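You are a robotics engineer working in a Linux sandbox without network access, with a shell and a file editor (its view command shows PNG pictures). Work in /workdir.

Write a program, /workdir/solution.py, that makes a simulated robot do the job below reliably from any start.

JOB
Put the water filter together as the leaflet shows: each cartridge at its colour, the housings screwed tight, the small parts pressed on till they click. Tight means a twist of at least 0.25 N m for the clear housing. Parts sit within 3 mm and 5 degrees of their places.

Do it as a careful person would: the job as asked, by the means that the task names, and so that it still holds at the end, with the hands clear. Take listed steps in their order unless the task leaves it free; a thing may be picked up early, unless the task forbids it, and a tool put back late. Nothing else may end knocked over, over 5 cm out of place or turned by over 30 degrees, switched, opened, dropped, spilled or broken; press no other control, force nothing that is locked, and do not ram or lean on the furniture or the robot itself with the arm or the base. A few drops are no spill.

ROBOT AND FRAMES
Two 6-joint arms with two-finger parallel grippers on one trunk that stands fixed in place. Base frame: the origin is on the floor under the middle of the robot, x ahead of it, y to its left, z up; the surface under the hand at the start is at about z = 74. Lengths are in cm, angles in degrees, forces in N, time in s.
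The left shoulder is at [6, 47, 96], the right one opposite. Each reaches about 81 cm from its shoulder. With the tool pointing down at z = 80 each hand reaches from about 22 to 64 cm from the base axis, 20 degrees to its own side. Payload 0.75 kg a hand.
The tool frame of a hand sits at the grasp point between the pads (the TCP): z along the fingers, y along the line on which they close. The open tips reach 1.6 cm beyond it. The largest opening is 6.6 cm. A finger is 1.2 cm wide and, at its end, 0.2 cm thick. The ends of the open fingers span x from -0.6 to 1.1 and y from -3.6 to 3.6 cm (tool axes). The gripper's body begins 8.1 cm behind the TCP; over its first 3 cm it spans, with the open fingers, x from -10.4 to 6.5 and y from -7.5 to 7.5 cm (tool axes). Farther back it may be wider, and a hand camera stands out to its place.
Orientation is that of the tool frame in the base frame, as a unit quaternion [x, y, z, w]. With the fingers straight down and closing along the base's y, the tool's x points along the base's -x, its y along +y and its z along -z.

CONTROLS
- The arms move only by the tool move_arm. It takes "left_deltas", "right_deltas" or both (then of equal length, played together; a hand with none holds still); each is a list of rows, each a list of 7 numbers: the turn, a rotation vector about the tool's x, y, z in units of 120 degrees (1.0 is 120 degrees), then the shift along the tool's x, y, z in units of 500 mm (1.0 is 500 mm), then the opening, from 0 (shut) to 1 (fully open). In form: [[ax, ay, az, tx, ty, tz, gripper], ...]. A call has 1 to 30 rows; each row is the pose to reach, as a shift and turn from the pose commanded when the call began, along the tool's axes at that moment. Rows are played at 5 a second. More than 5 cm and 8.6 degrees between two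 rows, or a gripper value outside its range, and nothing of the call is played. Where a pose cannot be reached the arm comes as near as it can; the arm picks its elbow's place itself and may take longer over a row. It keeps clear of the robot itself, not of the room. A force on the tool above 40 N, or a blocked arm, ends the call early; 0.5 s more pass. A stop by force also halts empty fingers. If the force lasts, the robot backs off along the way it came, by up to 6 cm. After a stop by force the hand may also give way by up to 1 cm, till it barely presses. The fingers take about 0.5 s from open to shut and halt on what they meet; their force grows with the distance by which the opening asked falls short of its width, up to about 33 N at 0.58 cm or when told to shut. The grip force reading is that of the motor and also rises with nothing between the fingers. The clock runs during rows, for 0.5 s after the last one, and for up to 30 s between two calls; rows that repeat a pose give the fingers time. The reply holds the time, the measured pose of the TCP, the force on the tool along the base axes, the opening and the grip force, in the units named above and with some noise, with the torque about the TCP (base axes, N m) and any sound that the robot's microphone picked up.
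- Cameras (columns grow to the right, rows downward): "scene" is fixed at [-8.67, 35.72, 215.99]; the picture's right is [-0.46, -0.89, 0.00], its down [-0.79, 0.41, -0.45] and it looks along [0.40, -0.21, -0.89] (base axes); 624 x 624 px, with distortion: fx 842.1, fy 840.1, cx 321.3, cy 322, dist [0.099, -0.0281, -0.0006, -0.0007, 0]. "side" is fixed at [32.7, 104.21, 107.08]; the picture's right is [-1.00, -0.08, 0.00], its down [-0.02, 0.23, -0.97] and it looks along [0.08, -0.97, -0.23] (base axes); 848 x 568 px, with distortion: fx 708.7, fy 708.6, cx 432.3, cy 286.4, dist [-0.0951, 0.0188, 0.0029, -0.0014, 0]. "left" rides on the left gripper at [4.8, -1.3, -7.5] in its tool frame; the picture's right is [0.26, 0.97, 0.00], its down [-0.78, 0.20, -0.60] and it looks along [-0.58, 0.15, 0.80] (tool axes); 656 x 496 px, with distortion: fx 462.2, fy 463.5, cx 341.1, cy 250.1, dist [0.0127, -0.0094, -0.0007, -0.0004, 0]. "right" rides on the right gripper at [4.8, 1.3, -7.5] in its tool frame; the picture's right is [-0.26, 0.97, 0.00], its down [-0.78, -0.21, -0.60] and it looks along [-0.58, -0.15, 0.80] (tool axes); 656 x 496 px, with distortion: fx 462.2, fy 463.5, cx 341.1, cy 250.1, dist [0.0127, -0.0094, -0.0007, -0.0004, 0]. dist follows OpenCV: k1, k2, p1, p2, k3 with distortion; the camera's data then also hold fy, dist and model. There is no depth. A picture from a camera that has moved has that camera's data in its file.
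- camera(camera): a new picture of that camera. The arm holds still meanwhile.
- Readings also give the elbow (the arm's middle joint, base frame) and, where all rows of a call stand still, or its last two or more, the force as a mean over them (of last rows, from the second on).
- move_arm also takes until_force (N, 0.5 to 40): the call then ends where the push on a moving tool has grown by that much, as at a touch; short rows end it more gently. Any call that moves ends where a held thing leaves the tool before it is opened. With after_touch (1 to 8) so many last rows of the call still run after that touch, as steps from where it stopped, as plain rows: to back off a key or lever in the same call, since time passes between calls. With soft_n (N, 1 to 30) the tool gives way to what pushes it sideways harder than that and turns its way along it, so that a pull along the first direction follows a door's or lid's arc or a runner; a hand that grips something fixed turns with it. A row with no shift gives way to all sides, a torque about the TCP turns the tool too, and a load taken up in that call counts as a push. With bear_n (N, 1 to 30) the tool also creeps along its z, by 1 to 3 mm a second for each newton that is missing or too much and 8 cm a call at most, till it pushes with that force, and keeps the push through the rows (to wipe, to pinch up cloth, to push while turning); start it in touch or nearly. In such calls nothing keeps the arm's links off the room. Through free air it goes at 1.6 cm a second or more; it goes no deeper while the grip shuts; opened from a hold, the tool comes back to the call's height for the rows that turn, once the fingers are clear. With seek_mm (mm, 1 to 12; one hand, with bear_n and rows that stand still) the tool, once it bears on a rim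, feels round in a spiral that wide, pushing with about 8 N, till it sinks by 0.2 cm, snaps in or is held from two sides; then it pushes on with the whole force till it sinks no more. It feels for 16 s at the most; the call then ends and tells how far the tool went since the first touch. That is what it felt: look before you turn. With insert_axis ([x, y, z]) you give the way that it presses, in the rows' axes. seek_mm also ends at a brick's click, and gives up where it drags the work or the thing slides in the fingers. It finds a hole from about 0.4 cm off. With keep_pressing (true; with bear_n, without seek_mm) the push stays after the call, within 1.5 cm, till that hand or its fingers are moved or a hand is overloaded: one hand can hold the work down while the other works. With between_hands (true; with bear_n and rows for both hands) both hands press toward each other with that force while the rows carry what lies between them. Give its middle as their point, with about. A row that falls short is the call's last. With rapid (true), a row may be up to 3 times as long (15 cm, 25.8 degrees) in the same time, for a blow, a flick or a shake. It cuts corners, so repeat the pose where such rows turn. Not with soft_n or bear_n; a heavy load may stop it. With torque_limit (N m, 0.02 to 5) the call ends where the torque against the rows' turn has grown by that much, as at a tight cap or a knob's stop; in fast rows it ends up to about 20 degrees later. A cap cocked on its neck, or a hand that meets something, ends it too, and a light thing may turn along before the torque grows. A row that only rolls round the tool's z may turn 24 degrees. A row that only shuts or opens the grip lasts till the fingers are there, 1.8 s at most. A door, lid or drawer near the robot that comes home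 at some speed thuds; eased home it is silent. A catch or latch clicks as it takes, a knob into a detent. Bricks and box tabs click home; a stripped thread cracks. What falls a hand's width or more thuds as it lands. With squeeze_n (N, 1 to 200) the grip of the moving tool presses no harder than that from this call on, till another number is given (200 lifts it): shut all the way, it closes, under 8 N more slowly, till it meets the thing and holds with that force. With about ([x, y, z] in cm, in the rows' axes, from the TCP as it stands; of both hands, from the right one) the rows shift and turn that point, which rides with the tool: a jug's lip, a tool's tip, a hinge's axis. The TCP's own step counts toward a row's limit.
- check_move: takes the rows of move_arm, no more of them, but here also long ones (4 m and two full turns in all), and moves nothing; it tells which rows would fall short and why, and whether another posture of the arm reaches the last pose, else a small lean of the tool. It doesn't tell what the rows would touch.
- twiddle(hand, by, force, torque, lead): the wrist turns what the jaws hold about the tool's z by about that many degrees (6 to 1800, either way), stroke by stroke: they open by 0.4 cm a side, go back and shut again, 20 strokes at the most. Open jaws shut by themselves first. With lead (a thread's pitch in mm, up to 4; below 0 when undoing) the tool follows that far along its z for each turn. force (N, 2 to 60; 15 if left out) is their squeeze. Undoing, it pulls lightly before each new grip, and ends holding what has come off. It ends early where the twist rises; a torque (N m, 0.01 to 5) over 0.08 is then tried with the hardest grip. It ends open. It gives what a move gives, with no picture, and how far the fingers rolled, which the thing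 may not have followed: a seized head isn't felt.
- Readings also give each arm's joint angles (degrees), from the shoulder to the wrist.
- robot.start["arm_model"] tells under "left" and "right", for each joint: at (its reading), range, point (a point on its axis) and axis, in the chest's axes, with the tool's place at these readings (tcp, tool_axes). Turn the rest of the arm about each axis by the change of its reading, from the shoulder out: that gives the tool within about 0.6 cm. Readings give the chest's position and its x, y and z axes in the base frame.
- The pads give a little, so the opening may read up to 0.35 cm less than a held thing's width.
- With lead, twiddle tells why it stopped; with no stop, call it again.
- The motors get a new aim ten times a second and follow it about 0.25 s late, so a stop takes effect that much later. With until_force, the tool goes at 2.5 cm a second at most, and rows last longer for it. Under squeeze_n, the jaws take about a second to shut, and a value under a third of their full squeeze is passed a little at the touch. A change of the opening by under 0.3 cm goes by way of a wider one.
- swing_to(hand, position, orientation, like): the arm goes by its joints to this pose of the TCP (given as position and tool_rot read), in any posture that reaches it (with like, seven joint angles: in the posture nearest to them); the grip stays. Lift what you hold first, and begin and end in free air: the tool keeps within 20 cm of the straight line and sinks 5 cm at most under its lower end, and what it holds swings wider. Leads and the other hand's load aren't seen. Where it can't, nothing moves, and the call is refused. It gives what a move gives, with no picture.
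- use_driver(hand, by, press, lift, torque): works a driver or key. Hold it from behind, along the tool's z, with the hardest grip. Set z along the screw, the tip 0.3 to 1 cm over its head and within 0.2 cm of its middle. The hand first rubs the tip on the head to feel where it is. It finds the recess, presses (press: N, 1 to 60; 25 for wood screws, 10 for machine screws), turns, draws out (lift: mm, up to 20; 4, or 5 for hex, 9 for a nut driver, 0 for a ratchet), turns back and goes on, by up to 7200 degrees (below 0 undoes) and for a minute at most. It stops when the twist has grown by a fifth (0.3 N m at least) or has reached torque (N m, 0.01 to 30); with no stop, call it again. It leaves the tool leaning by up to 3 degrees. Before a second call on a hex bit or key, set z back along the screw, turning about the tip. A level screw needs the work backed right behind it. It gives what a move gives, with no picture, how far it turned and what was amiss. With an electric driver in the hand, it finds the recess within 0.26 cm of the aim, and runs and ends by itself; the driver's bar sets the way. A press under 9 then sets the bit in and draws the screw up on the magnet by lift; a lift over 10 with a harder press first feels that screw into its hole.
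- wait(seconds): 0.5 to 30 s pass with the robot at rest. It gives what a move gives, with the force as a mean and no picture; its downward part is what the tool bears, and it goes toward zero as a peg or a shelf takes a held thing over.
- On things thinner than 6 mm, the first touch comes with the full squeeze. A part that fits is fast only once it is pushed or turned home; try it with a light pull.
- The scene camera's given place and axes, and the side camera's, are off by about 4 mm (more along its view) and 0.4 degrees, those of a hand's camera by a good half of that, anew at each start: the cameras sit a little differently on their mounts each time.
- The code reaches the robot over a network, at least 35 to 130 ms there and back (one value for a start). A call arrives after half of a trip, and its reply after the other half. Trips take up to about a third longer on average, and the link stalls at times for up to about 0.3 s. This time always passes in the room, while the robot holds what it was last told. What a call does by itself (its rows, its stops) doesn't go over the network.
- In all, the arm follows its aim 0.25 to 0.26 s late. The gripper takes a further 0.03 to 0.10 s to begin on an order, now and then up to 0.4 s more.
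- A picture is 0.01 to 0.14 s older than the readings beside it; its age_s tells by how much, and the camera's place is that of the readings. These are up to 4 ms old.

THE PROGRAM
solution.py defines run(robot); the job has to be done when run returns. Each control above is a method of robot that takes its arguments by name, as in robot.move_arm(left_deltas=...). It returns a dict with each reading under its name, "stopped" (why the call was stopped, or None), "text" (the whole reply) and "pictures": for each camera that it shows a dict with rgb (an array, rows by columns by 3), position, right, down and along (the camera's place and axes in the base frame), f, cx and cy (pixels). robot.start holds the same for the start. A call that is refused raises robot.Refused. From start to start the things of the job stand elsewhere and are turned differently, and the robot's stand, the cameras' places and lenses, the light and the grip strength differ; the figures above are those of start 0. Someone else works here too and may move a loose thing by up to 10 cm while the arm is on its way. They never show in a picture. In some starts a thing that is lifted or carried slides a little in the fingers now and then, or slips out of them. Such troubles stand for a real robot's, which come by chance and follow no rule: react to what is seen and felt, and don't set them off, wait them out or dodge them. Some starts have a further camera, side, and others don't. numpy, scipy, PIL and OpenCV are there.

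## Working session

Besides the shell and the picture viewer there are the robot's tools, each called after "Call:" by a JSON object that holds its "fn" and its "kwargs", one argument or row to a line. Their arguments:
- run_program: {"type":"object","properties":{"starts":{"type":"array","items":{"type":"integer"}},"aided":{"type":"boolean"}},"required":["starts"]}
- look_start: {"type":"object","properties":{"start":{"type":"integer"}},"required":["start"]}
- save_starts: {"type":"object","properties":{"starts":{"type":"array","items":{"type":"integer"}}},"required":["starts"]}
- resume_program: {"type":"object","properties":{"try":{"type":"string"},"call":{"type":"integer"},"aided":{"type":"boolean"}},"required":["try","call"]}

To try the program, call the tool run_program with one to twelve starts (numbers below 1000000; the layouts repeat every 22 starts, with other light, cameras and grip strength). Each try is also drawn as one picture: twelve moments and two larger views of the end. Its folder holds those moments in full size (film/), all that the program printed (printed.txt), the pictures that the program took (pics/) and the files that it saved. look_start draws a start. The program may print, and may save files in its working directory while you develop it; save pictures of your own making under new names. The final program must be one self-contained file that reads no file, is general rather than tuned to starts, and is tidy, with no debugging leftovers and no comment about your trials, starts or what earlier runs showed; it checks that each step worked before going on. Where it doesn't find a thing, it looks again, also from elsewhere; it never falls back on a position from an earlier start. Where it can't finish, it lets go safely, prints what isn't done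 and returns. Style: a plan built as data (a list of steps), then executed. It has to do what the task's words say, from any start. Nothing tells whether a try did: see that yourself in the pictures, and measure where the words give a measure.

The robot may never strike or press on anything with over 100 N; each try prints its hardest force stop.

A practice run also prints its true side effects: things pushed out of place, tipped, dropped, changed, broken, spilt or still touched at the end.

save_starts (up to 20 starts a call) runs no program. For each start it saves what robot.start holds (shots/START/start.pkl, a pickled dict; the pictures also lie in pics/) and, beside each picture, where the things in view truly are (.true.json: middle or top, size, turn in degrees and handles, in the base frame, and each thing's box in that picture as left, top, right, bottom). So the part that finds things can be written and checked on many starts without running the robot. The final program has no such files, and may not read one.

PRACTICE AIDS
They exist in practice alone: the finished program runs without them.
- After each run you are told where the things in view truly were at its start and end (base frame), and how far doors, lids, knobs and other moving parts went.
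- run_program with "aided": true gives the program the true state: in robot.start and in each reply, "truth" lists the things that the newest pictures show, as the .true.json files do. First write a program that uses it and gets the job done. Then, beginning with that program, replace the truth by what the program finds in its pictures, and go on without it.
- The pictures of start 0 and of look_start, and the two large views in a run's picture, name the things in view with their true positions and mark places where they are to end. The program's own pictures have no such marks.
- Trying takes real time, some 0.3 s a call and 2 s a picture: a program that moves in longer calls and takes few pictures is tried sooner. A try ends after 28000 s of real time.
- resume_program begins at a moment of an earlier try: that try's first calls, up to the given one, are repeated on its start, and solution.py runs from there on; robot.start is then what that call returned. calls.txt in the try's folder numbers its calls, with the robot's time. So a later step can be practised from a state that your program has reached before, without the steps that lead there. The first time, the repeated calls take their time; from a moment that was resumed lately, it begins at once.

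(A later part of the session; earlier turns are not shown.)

```bash
cd /workdir && wc -l src/*.py && cat src/j_ways.py
```

```text
   125 src/a_kin.py
   135 src/b_arm.py
    98 src/c_view.py
   166 src/d_calib.py
   169 src/e_shape.py
    80 src/f_parts.py
   205 src/g_find.py
   168 src/h_room.py
   194 src/i_plan.py
   259 src/j_ways.py
   217 src/k_work.py
   364 src/l_fit.py
    61 src/m_job.py
  2241 total


# ---------------------------------------------------------------- choosing ways

REST_AREAS = [(30, 5), (37, -5), (30, 24), (30, -24), (44, 46), (44, -30)]
LAST_RESORT = 45.0  # the cost of putting a part down on any free spot


def free_spots(room, step):
    """The spots of the table where a part may be put down, and how far they are from the nearest thing."""
    spots = room.open_table(step, 4.0)
    gap = cKDTree(room.points()[:, :2]).query(spots[:, :2])[0]
    free = (spots[:, 0] > 26) & (np.abs(spots[:, 1]) < 52) & (reach_to(spots) < 70) & (gap > 4.5)
    return spots[free], gap[free]


def rest_spots(room):
    """A free spot of the table in each of the areas where parts may be put down."""
    spots, gap = free_spots(room, 1.5)
    worth = [np.minimum(gap, 10) - 0.3 * norm(spots[:, :2] - area) for area in REST_AREAS]
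    return spots[np.unique(np.argmax(worth, 1))]


def round_about(points, kind, pose):
    """The points, less those on which a part in this pose sits."""
    return points[norm((points - pose[0])[:, :2]) > SHAPES[kind][:, 6].max() + 0.6]


def rise_from(kind):
    """How far a part goes straight up from its seat till it is clear."""
    return SEATS[kind].lip - SEATS[kind].leave + 1.5


def seat_stands(arms, room, step, points):
    pose = within(room.base, room.seat(step))
    return all_stands(arms, step.kind, room, pose, round_about(points, step.kind, pose), rise_from(step.kind),
                      TO_LEAVE, leaving=True)


class Journey:
    """The cheapest way of a loose part to the seat of a step: straight there, or by way of rests on the table,
    where it changes hands, hold or direction. Without a step it goes to a rest that is out of the way."""

    def __init__(self, arms, room, part, step=None, ignored=()):
        self.room, self.part, self.step = room, part, step
        kind, points = part.kind, room.points([part, *ignored])
        stands = functools.partial(all_stands, arms, kind, room, points=points, rise=LIFT, more=TO_PICK)
        self.rests, taking, leaving = [], [], []
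        for spot in rest_spots(room):
            lying = [resting(part.shape, rot_z(yaw) @ part.pose[1], spot, room.floor)
                     for yaw in range(0, 360, 45) if part.pose[1][2, 2] < 0.85]
            for pose in [(spot, np.eye(3))] + lying:
                costs = stands(pose)
                left = stands(pose, leaving=True) if kind == "seal" else costs
                for k in range(len(SPINS) if kind in POINTED and pose[0] is spot else 1):
                    self.rests.append((pose[0], rot_z(SPINS[k]) @ pose[1]))
                    taking.append(np.roll(costs, -k, -1))
                    leaving.append(np.roll(left, -k, -1))
        taking, leaving = np.array(taking), np.array(leaving)
        own = np.array([hold.cost for hold in holds(kind)]) + part.snags
        straight = onward = self.any_spin(seat_stands(arms, room, step, points) if step else taking[0] + np.inf)
        for _ in range(4):
            self.values = REGRASP + (taking + own + onward).min((1, 2, 3)) if step else self.in_the_way()
            onward = np.minimum(straight, self.any_spin((leaving + self.values[:, None, None, None]).min(0)))
        self.rise = max(LIFT, rise_from(kind) * (beyond_base(room.base, part.pose[0]) < 0))
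        costs = stands(part.pose, rise=self.rise) + own + onward
        i, j, self.spin = best = np.unravel_index(costs.argmin(), costs.shape)
        self.arm, self.hold, self.cost = arms[i], holds(kind)[j], costs[best]
        self.straight = straight[best] == onward[best]
        self.snag = np.zeros((*costs.shape[:2], 1))
        self.snag[i, j] = 2.0

    def any_spin(self, costs):
        """The costs with the spin left free where the part is round."""
        return costs if self.part.kind in POINTED else np.broadcast_to(costs.min(-1, keepdims=True), costs.shape)

    def in_the_way(self):
        spots = np.array([pose[0] for pose in self.rests])
        return (np.maximum(25 - beyond_base(self.room.base, spots), 0) / 3
                + np.maximum(18 - norm(spots - self.part.pose[0]), 0))

    def grasp(self, back=0.0):
        """The tool's pose in which it takes the part, or that far back along its fingers."""
        p, R = within(self.part.pose, (self.hold.p[self.spin], self.hold.R[self.spin]))
        return p - back * R[:, 2], R

    def next_stop(self, held, to_seat):
        """The pose to which the part goes from the hand, as it truly lies there, and whether that is its seat."""
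        kind, points, best = self.part.kind, self.room.points(), (np.inf,)
        free = cKDTree(points[:, :2]).query([pose[0][:2] for pose in self.rests])[0] > 3.5
        stops = [(np.minimum(value, 30), pose, False) for value, pose, ok in zip(self.values, self.rests, free) if ok]
        stops += [(LAST_RESORT + max(8 - gap, 0), (spot, np.eye(3)), False)
                  for spot, gap in zip(*free_spots(self.room, 4.0))]
        if to_seat and self.step and self.hold.under(tool_for(ORIGIN, held), ORIGIN) < 1.0:
            stops.append((0, within(self.room.base, self.room.seat(self.step)), True))
        for value, pose, final in sorted(stops, key=lambda stop: stop[0]):
            if value >= best[0]:
                break
            spins = [0] if kind in POINTED and value < LAST_RESORT else SPINS
            poses = [(pose[0], pose[1] @ rot_z(spin)) for spin in spins]
            tools = [np.array(stack) for stack in zip(*[tool_for(turned, held) for turned in poses])]
            p, R = self.hold.letting_go(tools, pose)
            costs = value + stand_costs(self.arm, self.hold, p, R, round_about(nearby(points, pose), kind, pose),
                                        self.room, rise_from(kind) if final else LIFT, TO_LEAVE, 6)
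            best = min(best, (costs.min(), poses[costs.argmin()], final), key=lambda stop: stop[0])
        if best[0] == np.inf:
            raise Trouble(f"there is no place for the {self.part.name}")
        note('next stop', best[0], best[1][0], best[2])
        return best[1:]


def choose_journey(arms, room, parts, step):
    """The cheapest journey of one of the parts to the seat, or of another part that is in its way."""
    best = min((Journey(arms, room, part, step) for part in parts), key=lambda journey: journey.cost)
    if best.cost > 14:
        ends = np.array([best.part.pose[0], within(room.base, room.seat(step))[0]])
        near = sorted((part for part in room.loose() if part is not best.part),
                      key=lambda part: norm((ends - part.pose[0])[:, :2]).min() - part.shape[:, 5].max())[:4]
        if Journey(arms, room, best.part, step, near).cost < best.cost - 1.5 * REGRASP:
            for k, other in enumerate(near):
                if Journey(arms, room, best.part, step, near[:k + 1]).cost < best.cost - 1.5 * REGRASP:
                    return Journey(arms, room, other)
    return best


def viewpoints(arm, mount, marks, room, others, count):
    """One or two postures from which the hand's camera sees the marks well, from different sides."""
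    azimuth, tilt, far = np.array(list(itertools.product(SPINS, (0, 12, 24, 36), (17, 22, 28, 36)))).T
    R = np.array([tool_rot(*angles) for angles in zip(azimuth, tilt)])
    along = R @ mount[1][:, 2]
    eyes = marks.mean(0) - far[:, None] * along
    q = inverse(arm.hand, eyes - R @ mount[0], R) - arm.offset
    cost = strain(q) + far / 8 + tilt / 30 + np.abs(q[:, 5]) / 90
    usable, points = np.argsort(cost)[:min(np.isfinite(cost).sum(), 160)], room.points()
    points = points[norm(points - marks.mean(0)) < 45]
    for k in usable:
        high = points[points[:, 2] > eyes[k, 2] - 14]
        cost[k] += cramp(clearance(arm, q[k], high, room.floor, FULL_OPENING, NOTHING) - 1.5)
        cost[k] += 8 * hidden(marks, eyes[k], others).mean()
    if not np.isfinite(cost[usable]).any():
        raise Trouble("there is no place to look from")
    apart = np.degrees(np.arccos(np.clip(along[usable] @ along[usable].T, -1, 1)))
    pairs = cost[usable] + cost[usable, None] + (count - 1) * np.maximum(38 - apart, 0) / 6
    chosen = usable[list(np.unravel_index(pairs.argmin(), pairs.shape))]
    return sorted(q[chosen], key=lambda posture: np.abs(posture - arm.q).sum())[:count]


def turning_range(arms, room, pose, points):
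    """The arm and the hold that turn a housing best, and the directions of the tool between which they do."""
    costs = all_stands(arms, "housing", room, pose, round_about(points, "housing", pose), 0, TO_PICK, every=True)
    best = (np.inf,)
    for (i, arm), (j, hold) in itertools.product(enumerate(arms), enumerate(holds("housing"))):
        q = inverse(arm.hand, pose[0] + hold.p, hold.R)
        smooth = np.abs(np.roll(q, -1, 0) - q).max(1) < 28
        for first, count in itertools.product(np.flatnonzero(np.isfinite(costs[i, j])), range(2, 10)):
            spins = (first + np.arange(count + 1)) % len(SPINS)
            if smooth[spins[:-1]].all():
                best = min(best, (costs[i, j, spins].max() + hold.cost[first] / 2 + 24 / count,
                                  arm, hold, SPINS[first] + 10 * count, SPINS[first]), key=lambda way: way[0])
    if best[0] == np.inf:
        raise Trouble("no hand can turn the housing")
    note('turning range', best[0], best[1].hand, best[2].height, best[2].tilt, best[3:])
    return best[1:]


# ---------------------------------------------------------------- moving the base
# Here spots and directions on the table are complex numbers. A need is a set of spots in the base's frame,
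# each with a limit: one of them has to lie within its limit of a shoulder.

ALL_SEATS = [(np.array([complex(*at)]), np.array([limit]))
             for spots, limit in ((SOCKETS, 70.5), (POSTS.values(), 73.5)) for at in spots]
PULL_WAYS = np.arange(0, 360, 20)


def flat(p):
    return p[..., 0] + 1j * p[..., 1]


def wrist_need(arms, room, step):
    """The spots over which a wrist can be while its hand fits the part of a step."""
    pose, wrists = within(room.base, room.seat(step)), [np.full((1, 3), 500.0)]
    points = round_about(nearby(room.points(room.loose()), pose), step.kind, pose)
    for hold in holds(step.kind):
        if 0 <= hold.tilt < 60:
            p, R = pose[0] + hold.p @ pose[1].T, pose[1] @ hold.R
            costs = stand_costs(arms[0], hold, p, R, points, room, rise_from(step.kind), TO_LEAVE, anywhere=True)
            wrists.append((p - TOOL_LENGTH * R[:, :, 2])[costs + hold.cost < 7])
    wrists = np.vstack(wrists)
    return (flat((wrists - room.base[0]) @ room.base[1]),
            np.sqrt(np.maximum(57.0 ** 2 - (wrists[:, 2] - shoulder("left")[2]) ** 2, 0)))


def too_far(needs, centre, facing):
    """By how much the needs are missed, for a pose or for many poses of the base."""
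    shoulders = [np.asarray((flat(shoulder(hand)) - centre) / facing)[..., None] for hand in HANDS]
    misses = [np.min([(np.abs(spots - at) - limits).min(-1) for at in shoulders], 0) for spots, limits in needs]
    return np.sqrt((np.maximum(misses, 0) ** 2).sum(0))


def dragged(centre, facing, at, shift):
    """The base's pose once a point of it is drawn a little way over the table."""
    lever = facing * at
    turn = (shift * np.conj(lever)).imag / (13 ** 2 + np.abs(lever) ** 2)
    return centre + shift - 1j * turn * lever, facing * np.exp(1j * turn)


class Pull:
    """The first of a few pulls on bare posts that slide the base, clear of what is fixed, to meet the needs."""

    def __init__(self, arms, room, needs):
        start, points = (flat(room.base[0]), flat(room.base[1][:, 0])), room.points(room.loose())
        posts = [at for at in POSTS.values() if not any(part.seat and part.step.at == at for part in room.parts)]
        poses = [(room.base[0] + room.base[1] @ [*at, 0], np.eye(3)) for at in posts]
        slip = 10 * np.maximum(np.abs(np.cos(np.radians(PULL_WAYS[:, None] - SPINS))) - 0.55, 0)
        grips = np.array([all_stands(arms, "post", room, pose, round_about(points, "post", pose), 0, TO_PICK,
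                                     every=True) for pose in poses]) + [hold.cost for hold in holds("post")]
        grips = (grips[:, None] + slip[:, None, None]).reshape(-1, *grips.shape[1:])
        handles = np.repeat([complex(*at) for at in posts], len(PULL_WAYS))
        ways = np.tile(np.exp(1j * np.radians(PULL_WAYS)), len(posts))
        low = room.fixed[(room.fixed[:, 2] < room.base[0][2]) & (beyond_base(room.base, room.fixed) < 24)]
        self.missed, first = self.search(needs, start, handles, ways, grips.min((1, 2, 3)), np.unique(flat(low).round()))
        choice, self.length = divmod(first, 10) if first >= 0 else (0, 0)
        i, j, spin = np.unravel_index(grips[choice].argmin(), grips.shape[1:])
        self.arm, self.hold, self.post = arms[i], holds("post")[j], posts[choice // len(PULL_WAYS)]
        self.way = heading(PULL_WAYS[choice % len(PULL_WAYS)])
        self.bases = [room.base]  # the base's poses, cm by cm
        for _ in range(self.length):
            start = dragged(*start, handles[choice], ways[choice])
            self.bases.append((np.array([start[0].real, start[0].imag, room.base[0][2]]),
                               rot_z(np.angle(start[1], deg=True))))
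        self.grasp = self.hold.p[spin], self.hold.R[spin]

    def tool(self, base, back=0.0):
        p, R = self.grasp
        return base[0] + base[1] @ [*self.post, 0] + p - back * R[:, 2], R

    @staticmethod
    def search(needs, start, handles, ways, costs, low):
        """A beam search: what the best run of pulls leaves missed, and its first pull as 10 * choice + length."""
        def gap(centre, facing):
            local = (low - centre[..., None]) / facing[..., None]
            return np.maximum(np.abs(local.real) - BASE_SIZE[0] / 2, np.abs(local.imag) - BASE_SIZE[1] / 2).min(-1)

        centre, facing, spent, first = np.array(start[:1]), np.array(start[1:]), np.zeros(1), np.full(1, -1)
        least, best = min(gap(centre, facing)[0] - 0.05, 0.6), (too_far(needs, *start), too_far(needs, *start), -1)
        for _ in range(5):
            pose, cost, found = (centre[:, None], facing[:, None]), spent[:, None] + 0.15 + 0.06 * costs, []
            for length in range(1, 7):
                pose = dragged(*pose, handles, ways)
                cost = np.where(gap(*pose) > least, cost + 0.02, np.inf)
                code = np.where(first[:, None] < 0, 10 * np.arange(len(ways)) + length, first[:, None])
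                found.append((*pose, cost, code, too_far(needs, *pose)))
            centre, facing, spent, first, missed = (np.ravel(column) for column in zip(*found))
            order = np.argsort(missed + spent)
            cells = np.c_[centre.real / 1.5, centre.imag / 1.5, np.angle(facing, deg=True) / 3][order].round()
            keep = order[np.sort(np.unique(cells, axis=0, return_index=True)[1])[:30]]
            best = min(best, (missed[keep[0]] + spent[keep[0]], missed[keep[0]], first[keep[0]]))
            centre, facing, spent, first = centre[keep], facing[keep], spent[keep], first[keep]
        return best[1:]
```

```bash
cd /workdir && cat src/m_job.py && cat dev/live.py && cat dev/launch.sh
```

```text
# ---------------------------------------------------------------- the job

def make_plan(room, colours):
    """The leaflet's steps in its order; within a step the sockets that are hardest to reach come first."""
    sockets = sorted(SOCKETS, key=lambda at: -reach_to(room.base[0] + room.base[1] @ [*at, 0]))
    return ([Step("seal", "red", at, 0) for at in sockets]
            + [Step("cartridge", colours[SOCKETS.index(at)], at, 0) for at in sockets]
            + [Step("end cap", "blue", at, 0) for at in sockets]
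            + [Step("housing", "clear", at, 0) for at in sockets]
            + [Step("elbow", "green", POSTS["elbow"], 180), Step("drain cap", "yellow", POSTS["drain cap"], 0),
               Step("knob", "black", POSTS["knob"], 0), Step("spout", "chrome", POSTS["spout"], 0)])


def shut_in(arms, room, plan):
    """The steps whose posts no hand could reach once the parts before them are on, wherever the base were slid."""
    room, found = copy.deepcopy(room), []
    for step in plan:
        if step.kind in POSTS and seat_stands(arms, room, step, room.points(room.loose())).min() == np.inf:
            found += [step] * bool(Pull(arms, room, [wrist_need(arms, room, step)]).missed > 2)
        part = next(part for part in room.parts if (part.kind, part.colour) == step[:2] and not part.seat)
        part.pose, part.step, part.seat = None, step, (np.r_[step.at, SEATS[step.kind].end], rot_z(step.yaw))
    return found


def persist(fitter, action, tries=8):
    """Runs an action, and again after each trouble."""
    fitter.doubted = []
    for attempt in range(tries):
        try:
            if attempt and fitter.room:
                fitter.recover()
            return action()
        except (Trouble, fitter.robot.Refused) as trouble:
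            print(f"Trying again: {trouble}.")
            note('TROUBLE', trouble)
    raise Trouble("it failed too often")


def run(robot):
    fitter, plan = Fitter(robot), []
    try:
        colours = persist(fitter, fitter.survey, 3)
        plan = make_plan(fitter.room, colours)
        persist(fitter, functools.partial(fitter.draw_base_near, plan[0]))
        early = shut_in(fitter.arms, fitter.room, plan)
        for step in early:
            print(f"The {step.kind} goes on early: the housings will shut its post in.")
        plan = early + [step for step in plan if step not in early]
        while plan:
            if plan[0].kind in POSTS:
                persist(fitter, functools.partial(fitter.draw_base_near, plan[0]))
            persist(fitter, functools.partial(fitter.fit, plan[0]))
            plan.pop(0)
        persist(fitter, fitter.park)
    except Trouble as trouble:
        print(f"Giving up: {trouble}. Not done:", ", ".join(f"{step.colour} {step.kind}" for step in plan) or "all")
        if fitter.room:
            with contextlib.suppress(Trouble, robot.Refused):
                fitter.leave_off()
# development only: logging, pictures and checkpoints round the real program
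import all as A
from all import *
from hook import *
import hook,traceback,resource
ST=dict(robot=None,n=0)
def fmt(x):
    if isinstance(x,(float,np.floating)): return f'{x:.2f}'
    if isinstance(x,np.ndarray): return '['+' '.join(fmt(v) for v in x)+']'
    if isinstance(x,(tuple,list)): return '('+' '.join(fmt(v) for v in x)+')'
    return str(x)
def note(*a): say(f"{ST['robot'].n:4d}",*map(fmt,a))
def shot(v,Ts,name=''):
    im=bright(v); n=ST['robot'].n
    for T in Ts:
        for p in v.project(outline(v,T,np.vstack(Ts),6)[0]): cv2.circle(im,tuple((p*8).round().astype(int)),6,(255,0,255),-1,cv2.LINE_AA,3)
    cv2.imwrite(f'v{v.call:04d}_{name}.jpg',im[::-1,::-1])
A.note,A.shot=note,shot
_look=Lookout.look
def look(s):
    v=_look(s); v.call=s.robot.n
    d={k:x for k,x in v.__dict__.items() if k not in('clear','rgb')}; d['png']=cv2.imencode('.png',v.rgb)[1]; d['held']=s.held; d['part']=s.part and s.part.name; d['hand']=s.arm.hand
    pickle.dump(d,open(f'w{v.call:04d}.pkl','wb')); return v
Lookout.look=look
_persist=A.persist
def persist(f,action,tries=8):
    step=getattr(action,'args',[None])[0]
    if f.room: checkpoint(f.robot,(f,ST.get('plan')),f'{step and tuple(step)} mem={resource.getrusage(0).ru_maxrss//1000} cpu={time.process_time():.0f}')
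    if step and ST.get('until') and ST['until'](step): raise SystemError('stop here')
    if step and f.robot.truth and ST.get('truth'): pass
    return _persist(f,action,tries)
A.persist=persist
_mp=A.shut_in
def shut_in(arms,room,plan):
    e=_mp(arms,room,plan); ST['plan']=e+[s for s in plan if s not in e]; note('early',[s.kind for s in e]); return e
A.shut_in=shut_in
def go(robot,until=None,resume=None,only=None):
    robot=ST['robot']=Spy(robot); ST['until']=until
    try:
        if resume:
            f,plan=restore(robot,*resume); ST['plan']=plan
            if plan is None:
                persist(f,f.draw_base_near); plan=make_plan(f.room,('white','black','orange')); shut_in(f.arms,f.room,plan); plan=ST['plan']
            for step in plan:
                if any(p.seat and p.step==step for p in f.room.parts) or only and not only(step): continue
                persist(f,functools.partial(f.fit,step))
            persist(f,f.park)
        else: A.run(robot)
    except BaseException as e: say(traceback.format_exc() if not isinstance(e,SystemError) else 'stopped'); print('ended by',repr(e))
    say(f'== end t={robot.t} real={time.time()-T0:.0f}')
#!/bin/bash
# usage: launch.sh 'arguments of go'   -- freezes the sources and writes a development solution.py
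d=/workdir/frozen/$(date +%d%H%M%S); mkdir -p $d; cp /workdir/src/*.py $d
cat > /workdir/solution.py <<F
import sys,os; os.environ['SRC']='$d'; sys.path.insert(0,'/workdir/dev')
import live
def run(robot): live.go(robot,$1)
F
```

```bash
cd /workdir && cat src/l_fit.py
```

```text
# ---------------------------------------------------------------- handling parts

# The offsets at which a part is offered to its seat, one after the other.
PECKS = [np.zeros(3)] + [radius * heading(137.5 * k) for k, radius in enumerate(np.linspace(0.08, 0.3, 13))]
# A seal goes over its socket far side first: how far ahead, how high and how much it leans.
SEAL_PATH = ((0.3, 2.2, 7), (0.3, 1.5, 7), (0.1, 1.25, 7), (-0.08, 1.0, 7), (0, 0.6, 4), (0, 0.15, 0))
TIGHT = 0.33  # N m


class Fitter(Lookout):
    """Takes parts, carries them and fits them."""

    def __init__(self, robot):
        super().__init__(robot)
        self.journey = None

    def look_in_hand(self, clear=True):
        """Measures how the part lies in the fingers and tells if it has slid.
        In clear air a doubtful picture is backed by one from higher up."""
        views, part, before, hold = [self.look()], self.part, self.held, self.journey.hold
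        if self.arm.opening < hold.width - 0.7:
            raise Trouble(f"the {part.name} has left the hand")
        self.held, share = held_pose(part, before, hold.pad, views)
        if clear and (share < 0.35 or differ(before, self.held, 0.6, 9)):
            self.follow(self.arm.arc(self.arm.q, raised(self.arm, self.arm.q, self.arm.pose[0][2] + 2)))
            views.append(self.look())
            self.held, share = held_pose(part, before, hold.pad, views)
        note('in hand', self.held[0] - before[0], turn_of(self.held[1] @ before[1].T), share, len(views))
        shot(views[-1], [placed(placed(part.shape, self.held), views[-1].tool)], 'held')
        return differ(before, self.held, 0.5, 4)

    def pick(self, journey):
        """Looks at the part and takes it, unless it lies otherwise than the journey supposed."""
        part, hold, arm, before = journey.part, journey.hold, journey.arm, journey.part.pose
        note('pick', part.name, part.pose[0], arm.hand, hold.height, hold.tilt, SPINS[journey.spin], journey.cost, journey.straight)
        if journey.cost == np.inf:
            part.miss()
            raise Trouble(f"no hand can bring the {part.name} there")
        self.journey = journey
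        self.use(arm)
        if journey.straight and self.measured_by is not arm:
            self.inspect(part.kind, self.room.seat(journey.step))
        views = self.observe(placed(part.shape, part.pose), self.room.tubes([part]),
                             1 + (part.kind in POINTED or self.room.astray(part)))
        self.locate(part, views, 1.5)
        self.watch()
        if differ(part.pose, before, 1.2, 9):
            return
        arm.set_grip(hold.opening(TO_PICK))
        self.travel(self.reach(journey.grasp(4)))
        self.locate(part, views + [self.look()], 0.5)
        self.glide(journey.grasp(3))
        self.glide(journey.grasp(), 0.7)
        arm.settle(*journey.grasp(), 0.15, 0.12, 2)
        if heights(*journey.grasp(), FULL_OPENING)[0] < self.room.floor + 0.05:
            arm.press(self.reach(journey.grasp()), 1.5)
        note('at grasp', *arm.error(*journey.grasp()), arm.force)
        arm.set_grip(0, squeeze_n=200)
        note('closed', arm.opening, hold.width, *arm.error(*journey.grasp()))
        if not -0.55 < arm.opening - hold.width < 0.3:
            raise Trouble(f"the fingers did not close well on the {part.name}")
        p, R = relative(arm.pose, part.pose)
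        self.part, part.pose, part.missed_at = part, None, np.zeros((0, 3))
        self.held = p - [0, (p + hold.height * R[:, 2])[1], 0], R
        self.glide((arm.pose[0] + journey.rise * UP, arm.pose[1]), 1.0)
        self.look_in_hand()

    def over(self, pose, height, offset=0.0):
        """The tool's pose that holds the part this far above a pose."""
        return self.journey.hold.letting_go(tool_for((pose[0] + height * UP + offset, pose[1]), self.held), pose)

    def height_over(self, pose):
        return within(self.arm.pose, self.held)[0][2] - pose[0][2]

    def back_off(self, opening):
        """Opens the fingers and draws them back."""
        self.arm.relax()
        self.arm.set_grip(opening)
        self.part, (p, R) = None, self.arm.pose
        self.glide((p - 4 * R[:, 2], R), 1.0)

    def set_down(self, pose):
        self.glide(self.over(pose, 0.7), 1.0)
        self.arm.settle(*self.over(pose, 0.7), 0.3, 0.2, 2)
        self.glide(self.over(pose, 0), 0.25)
        self.arm.press(self.reach(self.over(pose, 0)), 1.5)
        note('set down', within(self.arm.pose, self.held)[0] - pose[0], self.arm.force)
        self.room.put(self.part, (np.r_[within(self.arm.pose, self.held)[0][:2], pose[0][2]], pose[1]))
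        self.back_off(self.journey.hold.opening(TO_LEAVE))

    def offer_seal(self, pose, offset):
        """Hooks the seal over its socket with the far side first, or with another side if that strains the arm."""
        def hooking(side):
            R = self.over(pose, 0)[1]
            ahead = rot_z(side) @ unit((R[:, 2] - R[:, 0]) * [1, 1, 0])
            path = [self.over((pose[0] + forth * ahead, rot_vec(lean * np.cross(UP, ahead)) @ pose[1]), height, offset)
                    for forth, height, lean in SEAL_PATH]
            q = np.array([inverse(self.arm.hand, *tool) for tool in path]) - self.arm.offset
            return strain(q).max() + 4 * (side != 0) + 2 * abs(np.sin(np.radians(side))), side, path

        _, side, path = min(map(hooking, range(0, 360, 30)))
        self.glide(path[0], 0.5)
        self.arm.settle(*path[0], 0.05, 0.15)
        for tool in path[1:]:
            self.glide(tool, 0.2)
        self.look_in_hand(clear=False)
        p, R = within(self.arm.pose, self.held)
        note('seal at', p - pose[0], R[:, 2], self.arm.force, side)
        return p[2] - pose[0][2] + SHAPES["seal"][0, 7] * norm(R[:2, 2]) < 1.25

    def offer(self, pose, offset):
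        """Lowers the part on to its seat, this far off its middle; tells if it went home."""
        kind, arm = self.part.kind, self.arm
        lip, arm.heard = SEATS[kind].lip - SEATS[kind].leave, ""
        self.glide(self.over(pose, lip + 0.6, offset), 0.5)
        arm.settle(*self.over(pose, lip + 0.6, offset), 0.05, 0.15)
        self.glide(self.over(pose, lip - 0.75, offset), 0.25)
        note('offer', offset, within(arm.pose, self.held)[0] - pose[0], lip, arm.force)
        if self.height_over(pose) > lip - 0.3:
            return False
        if lip > 2:
            self.glide(self.over(pose, 0.8, offset), 0.8)
            arm.settle(*self.over(pose, 0.8, offset), 0.07, 0.2, 2)
        self.glide(self.over(pose, 0, offset), 0.25)
        for force in (4, 8, 12, 16) if kind in POSTS else (2,) if kind == "housing" else (6,):
            arm.press(self.reach(self.over(pose, 0, offset)), force)
            note('press', force, within(arm.pose, self.held)[0] - pose[0], arm.force, arm.heard)
            if "snap" in arm.heard:
                return True
        self.look_in_hand(clear=False)
        note('home?', within(arm.pose, self.held)[0] - pose[0], within(arm.pose, self.held)[1][:, 2])
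        return kind not in POSTS and not differ(within(arm.pose, self.held), pose, 0.45, 8)

    def insert(self, step, pose):
        """Offers the part to its seat till it goes home or slides in the fingers."""
        part, seal = self.part, step.kind == "seal"
        for offset in PECKS[:4] if seal else PECKS:
            if (self.offer_seal if seal else self.offer)(pose, offset):
                part.step, part.seat = step, self.room.seat(step)
                return self.back_off(self.journey.hold.opening(TO_LEAVE))
            self.arm.relax()
            self.glide(self.over(pose, rise_from(step.kind)), 0.7)
            if self.look_in_hand():
                return
        self.measured_by = None
        raise Trouble(f"the {part.name} does not go on")

    def measure_seated(self, part):
        """The pose on the base in which the hand's camera shows a part that has been put on its seat."""
        room, (p, R), seat = self.room, part.seat, SEATS[part.kind]
        views = self.inspect(part.kind, part.seat, part)
        others = room.tubes([part])
        heights_ = np.arange(seat.end, min(seat.lip, seat.leave + 1.5) + 0.2, 0.3)
        guesses = [(np.r_[p[:2], z], R) for z in (heights_[:1] if part.kind in POSTS else heights_)]
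        if part.kind == "seal":
            guesses += [(np.r_[p[:2], 0.7], rot_vec(14 * heading(way))) for way in range(0, 360, 45)]
        spread = [0.15, 0.15, 0.2, *[3 if part.kind == "seal" else 0.01 if part.kind in POSTS else 0.6] * 2,
                  5 if part.kind in POINTED else 0.01]
        fits = [fit_shape(part.shape, within(room.base, guess), views, others, spread, (7, 4, 3, 2))
                for guess in guesses]
        pose, share = max(fits, key=lambda fit: fit[1])
        if share < 0.4:
            pose, share = max((pose, share), any_slant(part, middle(part.shape, pose), views, others),
                              key=lambda fit: fit[1])
            note('any slant', share)
        score = best_near(part, [pose], views, others, 0.15)[0]
        note('seated', part.name, relative(room.base, pose)[0] - [*part.step.at, seat.end], turn_of(relative(room.base, pose)[1] @ R.T), share, score)
        [shot(view, [placed(part.shape, pose)], 'seated') for view in views]
        if share < 0.3 or score < 0.15:
            part.seat = None
            raise Trouble(f"the {part.name} is not on its seat")
        return relative(room.base, pose)

    def check(self, part):
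        """Makes sure that the part is where it is to end; if not, it counts as loose again."""
        p, R = self.room.seat(part.step)
        aim = p + (SEATS[part.kind].end - SEATS[part.kind].leave) * UP, R
        found = self.measure_seated(part)
        heard = self.journey.arm.heard
        if differ(found, aim, 0.28, 4.0) or part.kind in POSTS and heard.rfind("snap") <= heard.rfind("pop"):
            part.seat, part.pose = None, within(self.room.base, found)
            raise Trouble(f"the {part.name} sits amiss")
        part.seat = found if part.kind == "cartridge" else aim

    def turn(self, part, force):
        """Turns a housing by strokes, for about a turn; tells if it came tight."""
        centre = within(self.room.base, part.seat)[0]
        arm, hold, first, last = turning_range(self.arms, self.room, (centre, np.eye(3)), self.room.points())
        self.use(arm)
        if self.measured_by is not arm:
            self.inspect(part.kind, part.seat, part)
        centre = within(self.room.base, (np.r_[part.step.at, part.seat[0][2]], np.eye(3)))[0] + hold.height * UP

        def tool(azimuth, back=0.0):
            R = tool_rot(azimuth, hold.tilt)
            return centre - R @ (hold.pad + [0, 0, back]), R

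        def azimuth():
            return first + wrap(bearing(arm.pose[1][:, 1]) - 90 - first)

        def sweep(end, push=0, **options):
            marks = np.linspace(azimuth(), end, 2 + int(abs(end - azimuth()) / 6))[1:]
            return arm.follow([self.reach(tool(mark)) for mark in marks], 1, -push * UP, **options)

        def centred():
            p, R = arm.pose
            return centre + 0.6 * R[:, 1] * [1, 1, 0] * (R[:, 1] @ (p + R @ hold.pad - centre))

        self.travel(self.reach(tool(first, 4)))
        self.glide(tool(first), 0.7)
        turned = stops = 0
        while True:
            arm.set_grip(0, squeeze_n=200)
            if abs(arm.opening - hold.width) > 0.55:
                raise Trouble("the fingers did not close well on the housing")
            centre = centred()
            free = sweep(last, force, torque_limit=TIGHT)
            stroke = first - azimuth()
            note('stroke', free, round(stroke), arm.pose[0] + arm.pose[1] @ hold.pad - centre, centre, arm.force, arm.torque, arm.opening)
            stops = 0 if free else stops + 1 if stroke < 18 else 1
            turned += max(stroke, 15)
            centre = centred() - THREAD_PITCH * stroke / 360 * UP
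            if stops == 2 or turned > 380 and not stops:
                break
            arm.relax()
            arm.set_grip(FULL_OPENING)
            sweep(first)
        self.back_off(FULL_OPENING)
        return stops == 2

    def tighten(self, part):
        """Screws a housing down till the twist stops the wrist, or till the fingers slip on it."""
        seat, tight, before = SEATS[part.kind], False, np.inf
        for _ in range(8):
            found = self.measure_seated(part)
            height = found[0][2]
            askew = norm(found[0][:2] - part.step.at) > 0.5 or found[1][2, 2] < 0.995
            if askew or height > max(seat.leave, before) - 0.12:
                part.seat, part.pose = None, within(self.room.base, found)
                raise Trouble("the housing has not caught its thread")
            part.seat = np.r_[part.step.at, height], np.eye(3)
            if height < seat.end + 0.15 and (tight or before < seat.end + 0.15):
                return
            tight, before = self.turn(part, 5 if height > seat.leave - 0.15 else 2), height
        raise Trouble("the housing does not come tight")

    def carry(self, step=None):
        """Takes the held part to its next stop and leaves it there, unless it slides on the way."""
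        pose, final = self.journey.next_stop(self.held, step is not None and self.measured_by is self.arm)
        rise = rise_from(self.part.kind) if final else LIFT
        higher = self.over(pose, rise + 1)
        self.travel(self.reach(higher if self.arm.solve(*higher) is not None else self.over(pose, rise)))
        self.watch()
        if self.look_in_hand():
            return
        if final:
            self.insert(step, pose)
        else:
            self.set_down(pose)

    def fit(self, step):
        """Carries out a step of the plan, from wherever it has got to."""
        for _ in range(16):
            fitted = [part for part in self.room.parts if part.seat and part.step == step]
            if fitted:
                return (self.tighten if step.kind == "housing" else self.check)(fitted[0])
            if self.part:
                self.carry(step)
                continue
            parts = [part for part in self.room.loose() if (part.kind, part.colour) == (step.kind, step.colour)]
            if not parts:
                self.look_round()
                raise Trouble(f"the {step.colour} {step.kind} had to be sought")
            amiss = [part for part in parts if beyond_base(self.room.base, part.pose[0]) < 0]
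            self.pick(choose_journey(self.arms, self.room, amiss or parts, step))
        raise Trouble("the part does not get to its seat")

    def draw_base_near(self, step):
        """Slides the base over the table if the first step finds a seat out of easy reach, or a later one its post."""
        room = self.room
        bare = not any(part.seat for part in room.parts)
        for pulls in range(20):
            if self.part:
                self.carry()
                continue
            if bare:
                needs = ALL_SEATS
                if too_far(needs, flat(room.base[0]), flat(room.base[1][:, 0])) < (0.8 if pulls else 1.8):
                    return
            elif step.kind not in POSTS or seat_stands(self.arms, room, step, room.points(room.loose())).min() < 9:
                return
            else:
                needs = [wrist_need(self.arms, room, step)]
            pull = Pull(self.arms, room, needs)
            note('too far', too_far(needs, flat(room.base[0]), flat(room.base[1][:, 0])), pull.missed, pull.arm.hand, pull.post, pull.hold.tilt, pull.length * pull.way)
            if not pull.length:
                return
            blocking = [part for part in room.loose() if self.blocks(part, pull)]
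            if blocking:
                self.pick(Journey(self.arms, room, blocking[0]))
            else:
                self.draw_base(pull)

    def draw_base(self, pull):
        arm, room, post = pull.arm, self.room, (np.r_[pull.post, 0], np.eye(3))
        self.use(arm)
        if self.measured_by is not arm:
            self.inspect("post", post)
        arm.set_grip(pull.hold.opening(TO_PICK))
        self.travel(self.reach(pull.tool(room.base, 4)))
        self.watch()
        p, R = pull.tool(room.base)
        self.glide((p + 0.4 * UP, R), 0.7)
        arm.settle(p + 0.4 * UP, R, 0.1, 0.2, 2)
        arm.press(self.reach((p, R)), 2)
        arm.set_grip(0, squeeze_n=200)
        done = 0
        for lead in np.arange(0.3, pull.length + 4, 0.6):
            if arm.opening < 0.4 or done > pull.length - 0.3:
                break
            arm.follow([self.reach((p + lead * pull.way, R))], 1, min(5 + 5 * lead, 12) * pull.way - 3 * UP)
            done = (arm.pose[0] - p) @ pull.way
            note('pull', lead, *arm.error(p + done * pull.way, R), done, arm.force, arm.opening)
        room.base, self.measured_by = pull.bases[int(np.clip(round(done), 0, pull.length))], None
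        self.back_off(pull.hold.opening(TO_PICK))
        self.inspect("post", post)

    def blocks(self, part, pull):
        """Whether a loose part is in the way of a pull on the base."""
        points = shell(placed(part.shape, part.pose))
        gaps = [beyond_base(base, points).min() for base in pull.bases]
        postures = [pull.arm.solve(*pull.tool(base, back)) for base in pull.bases for back in (0, 4)]
        return min(gaps[1:]) < min(1.5, gaps[0]) or any(
            clearance(pull.arm, q, points, 0, 3.5, NOTHING) < 1 for q in postures if q is not None)

    def get_clear(self):
        """Draws the hand back from what it touches."""
        arm, (p, R) = self.arm, self.arm.pose
        if self.part and arm.opening < self.journey.hold.width - 0.7:
            step = self.journey.step
            if step and not differ(within(arm.pose, self.held), within(self.room.base, self.room.seat(step)), 7, 180):
                self.part.step, self.part.seat = step, self.room.seat(step)
            self.part = None
        arm.relax()
        if not self.part:
            arm.set_grip(max(arm.grip * FULL_OPENING, arm.opening + TO_LEAVE))
        away = rise_from(self.part.kind) * UP if self.part else -4 * R[:, 2]
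        arm.follow(arm.line((p, R), (p + away, R), 1.0) or [arm.q])

    def recover(self):
        if self.journey:
            self.journey.part.snags = self.journey.part.snags + self.journey.snag
        self.get_clear()
        self.look_again()

    def leave_off(self):
        """Puts down what the hand holds and parks."""
        self.get_clear()
        for _ in range(4):
            if self.part:
                self.carry()
        self.park()
```

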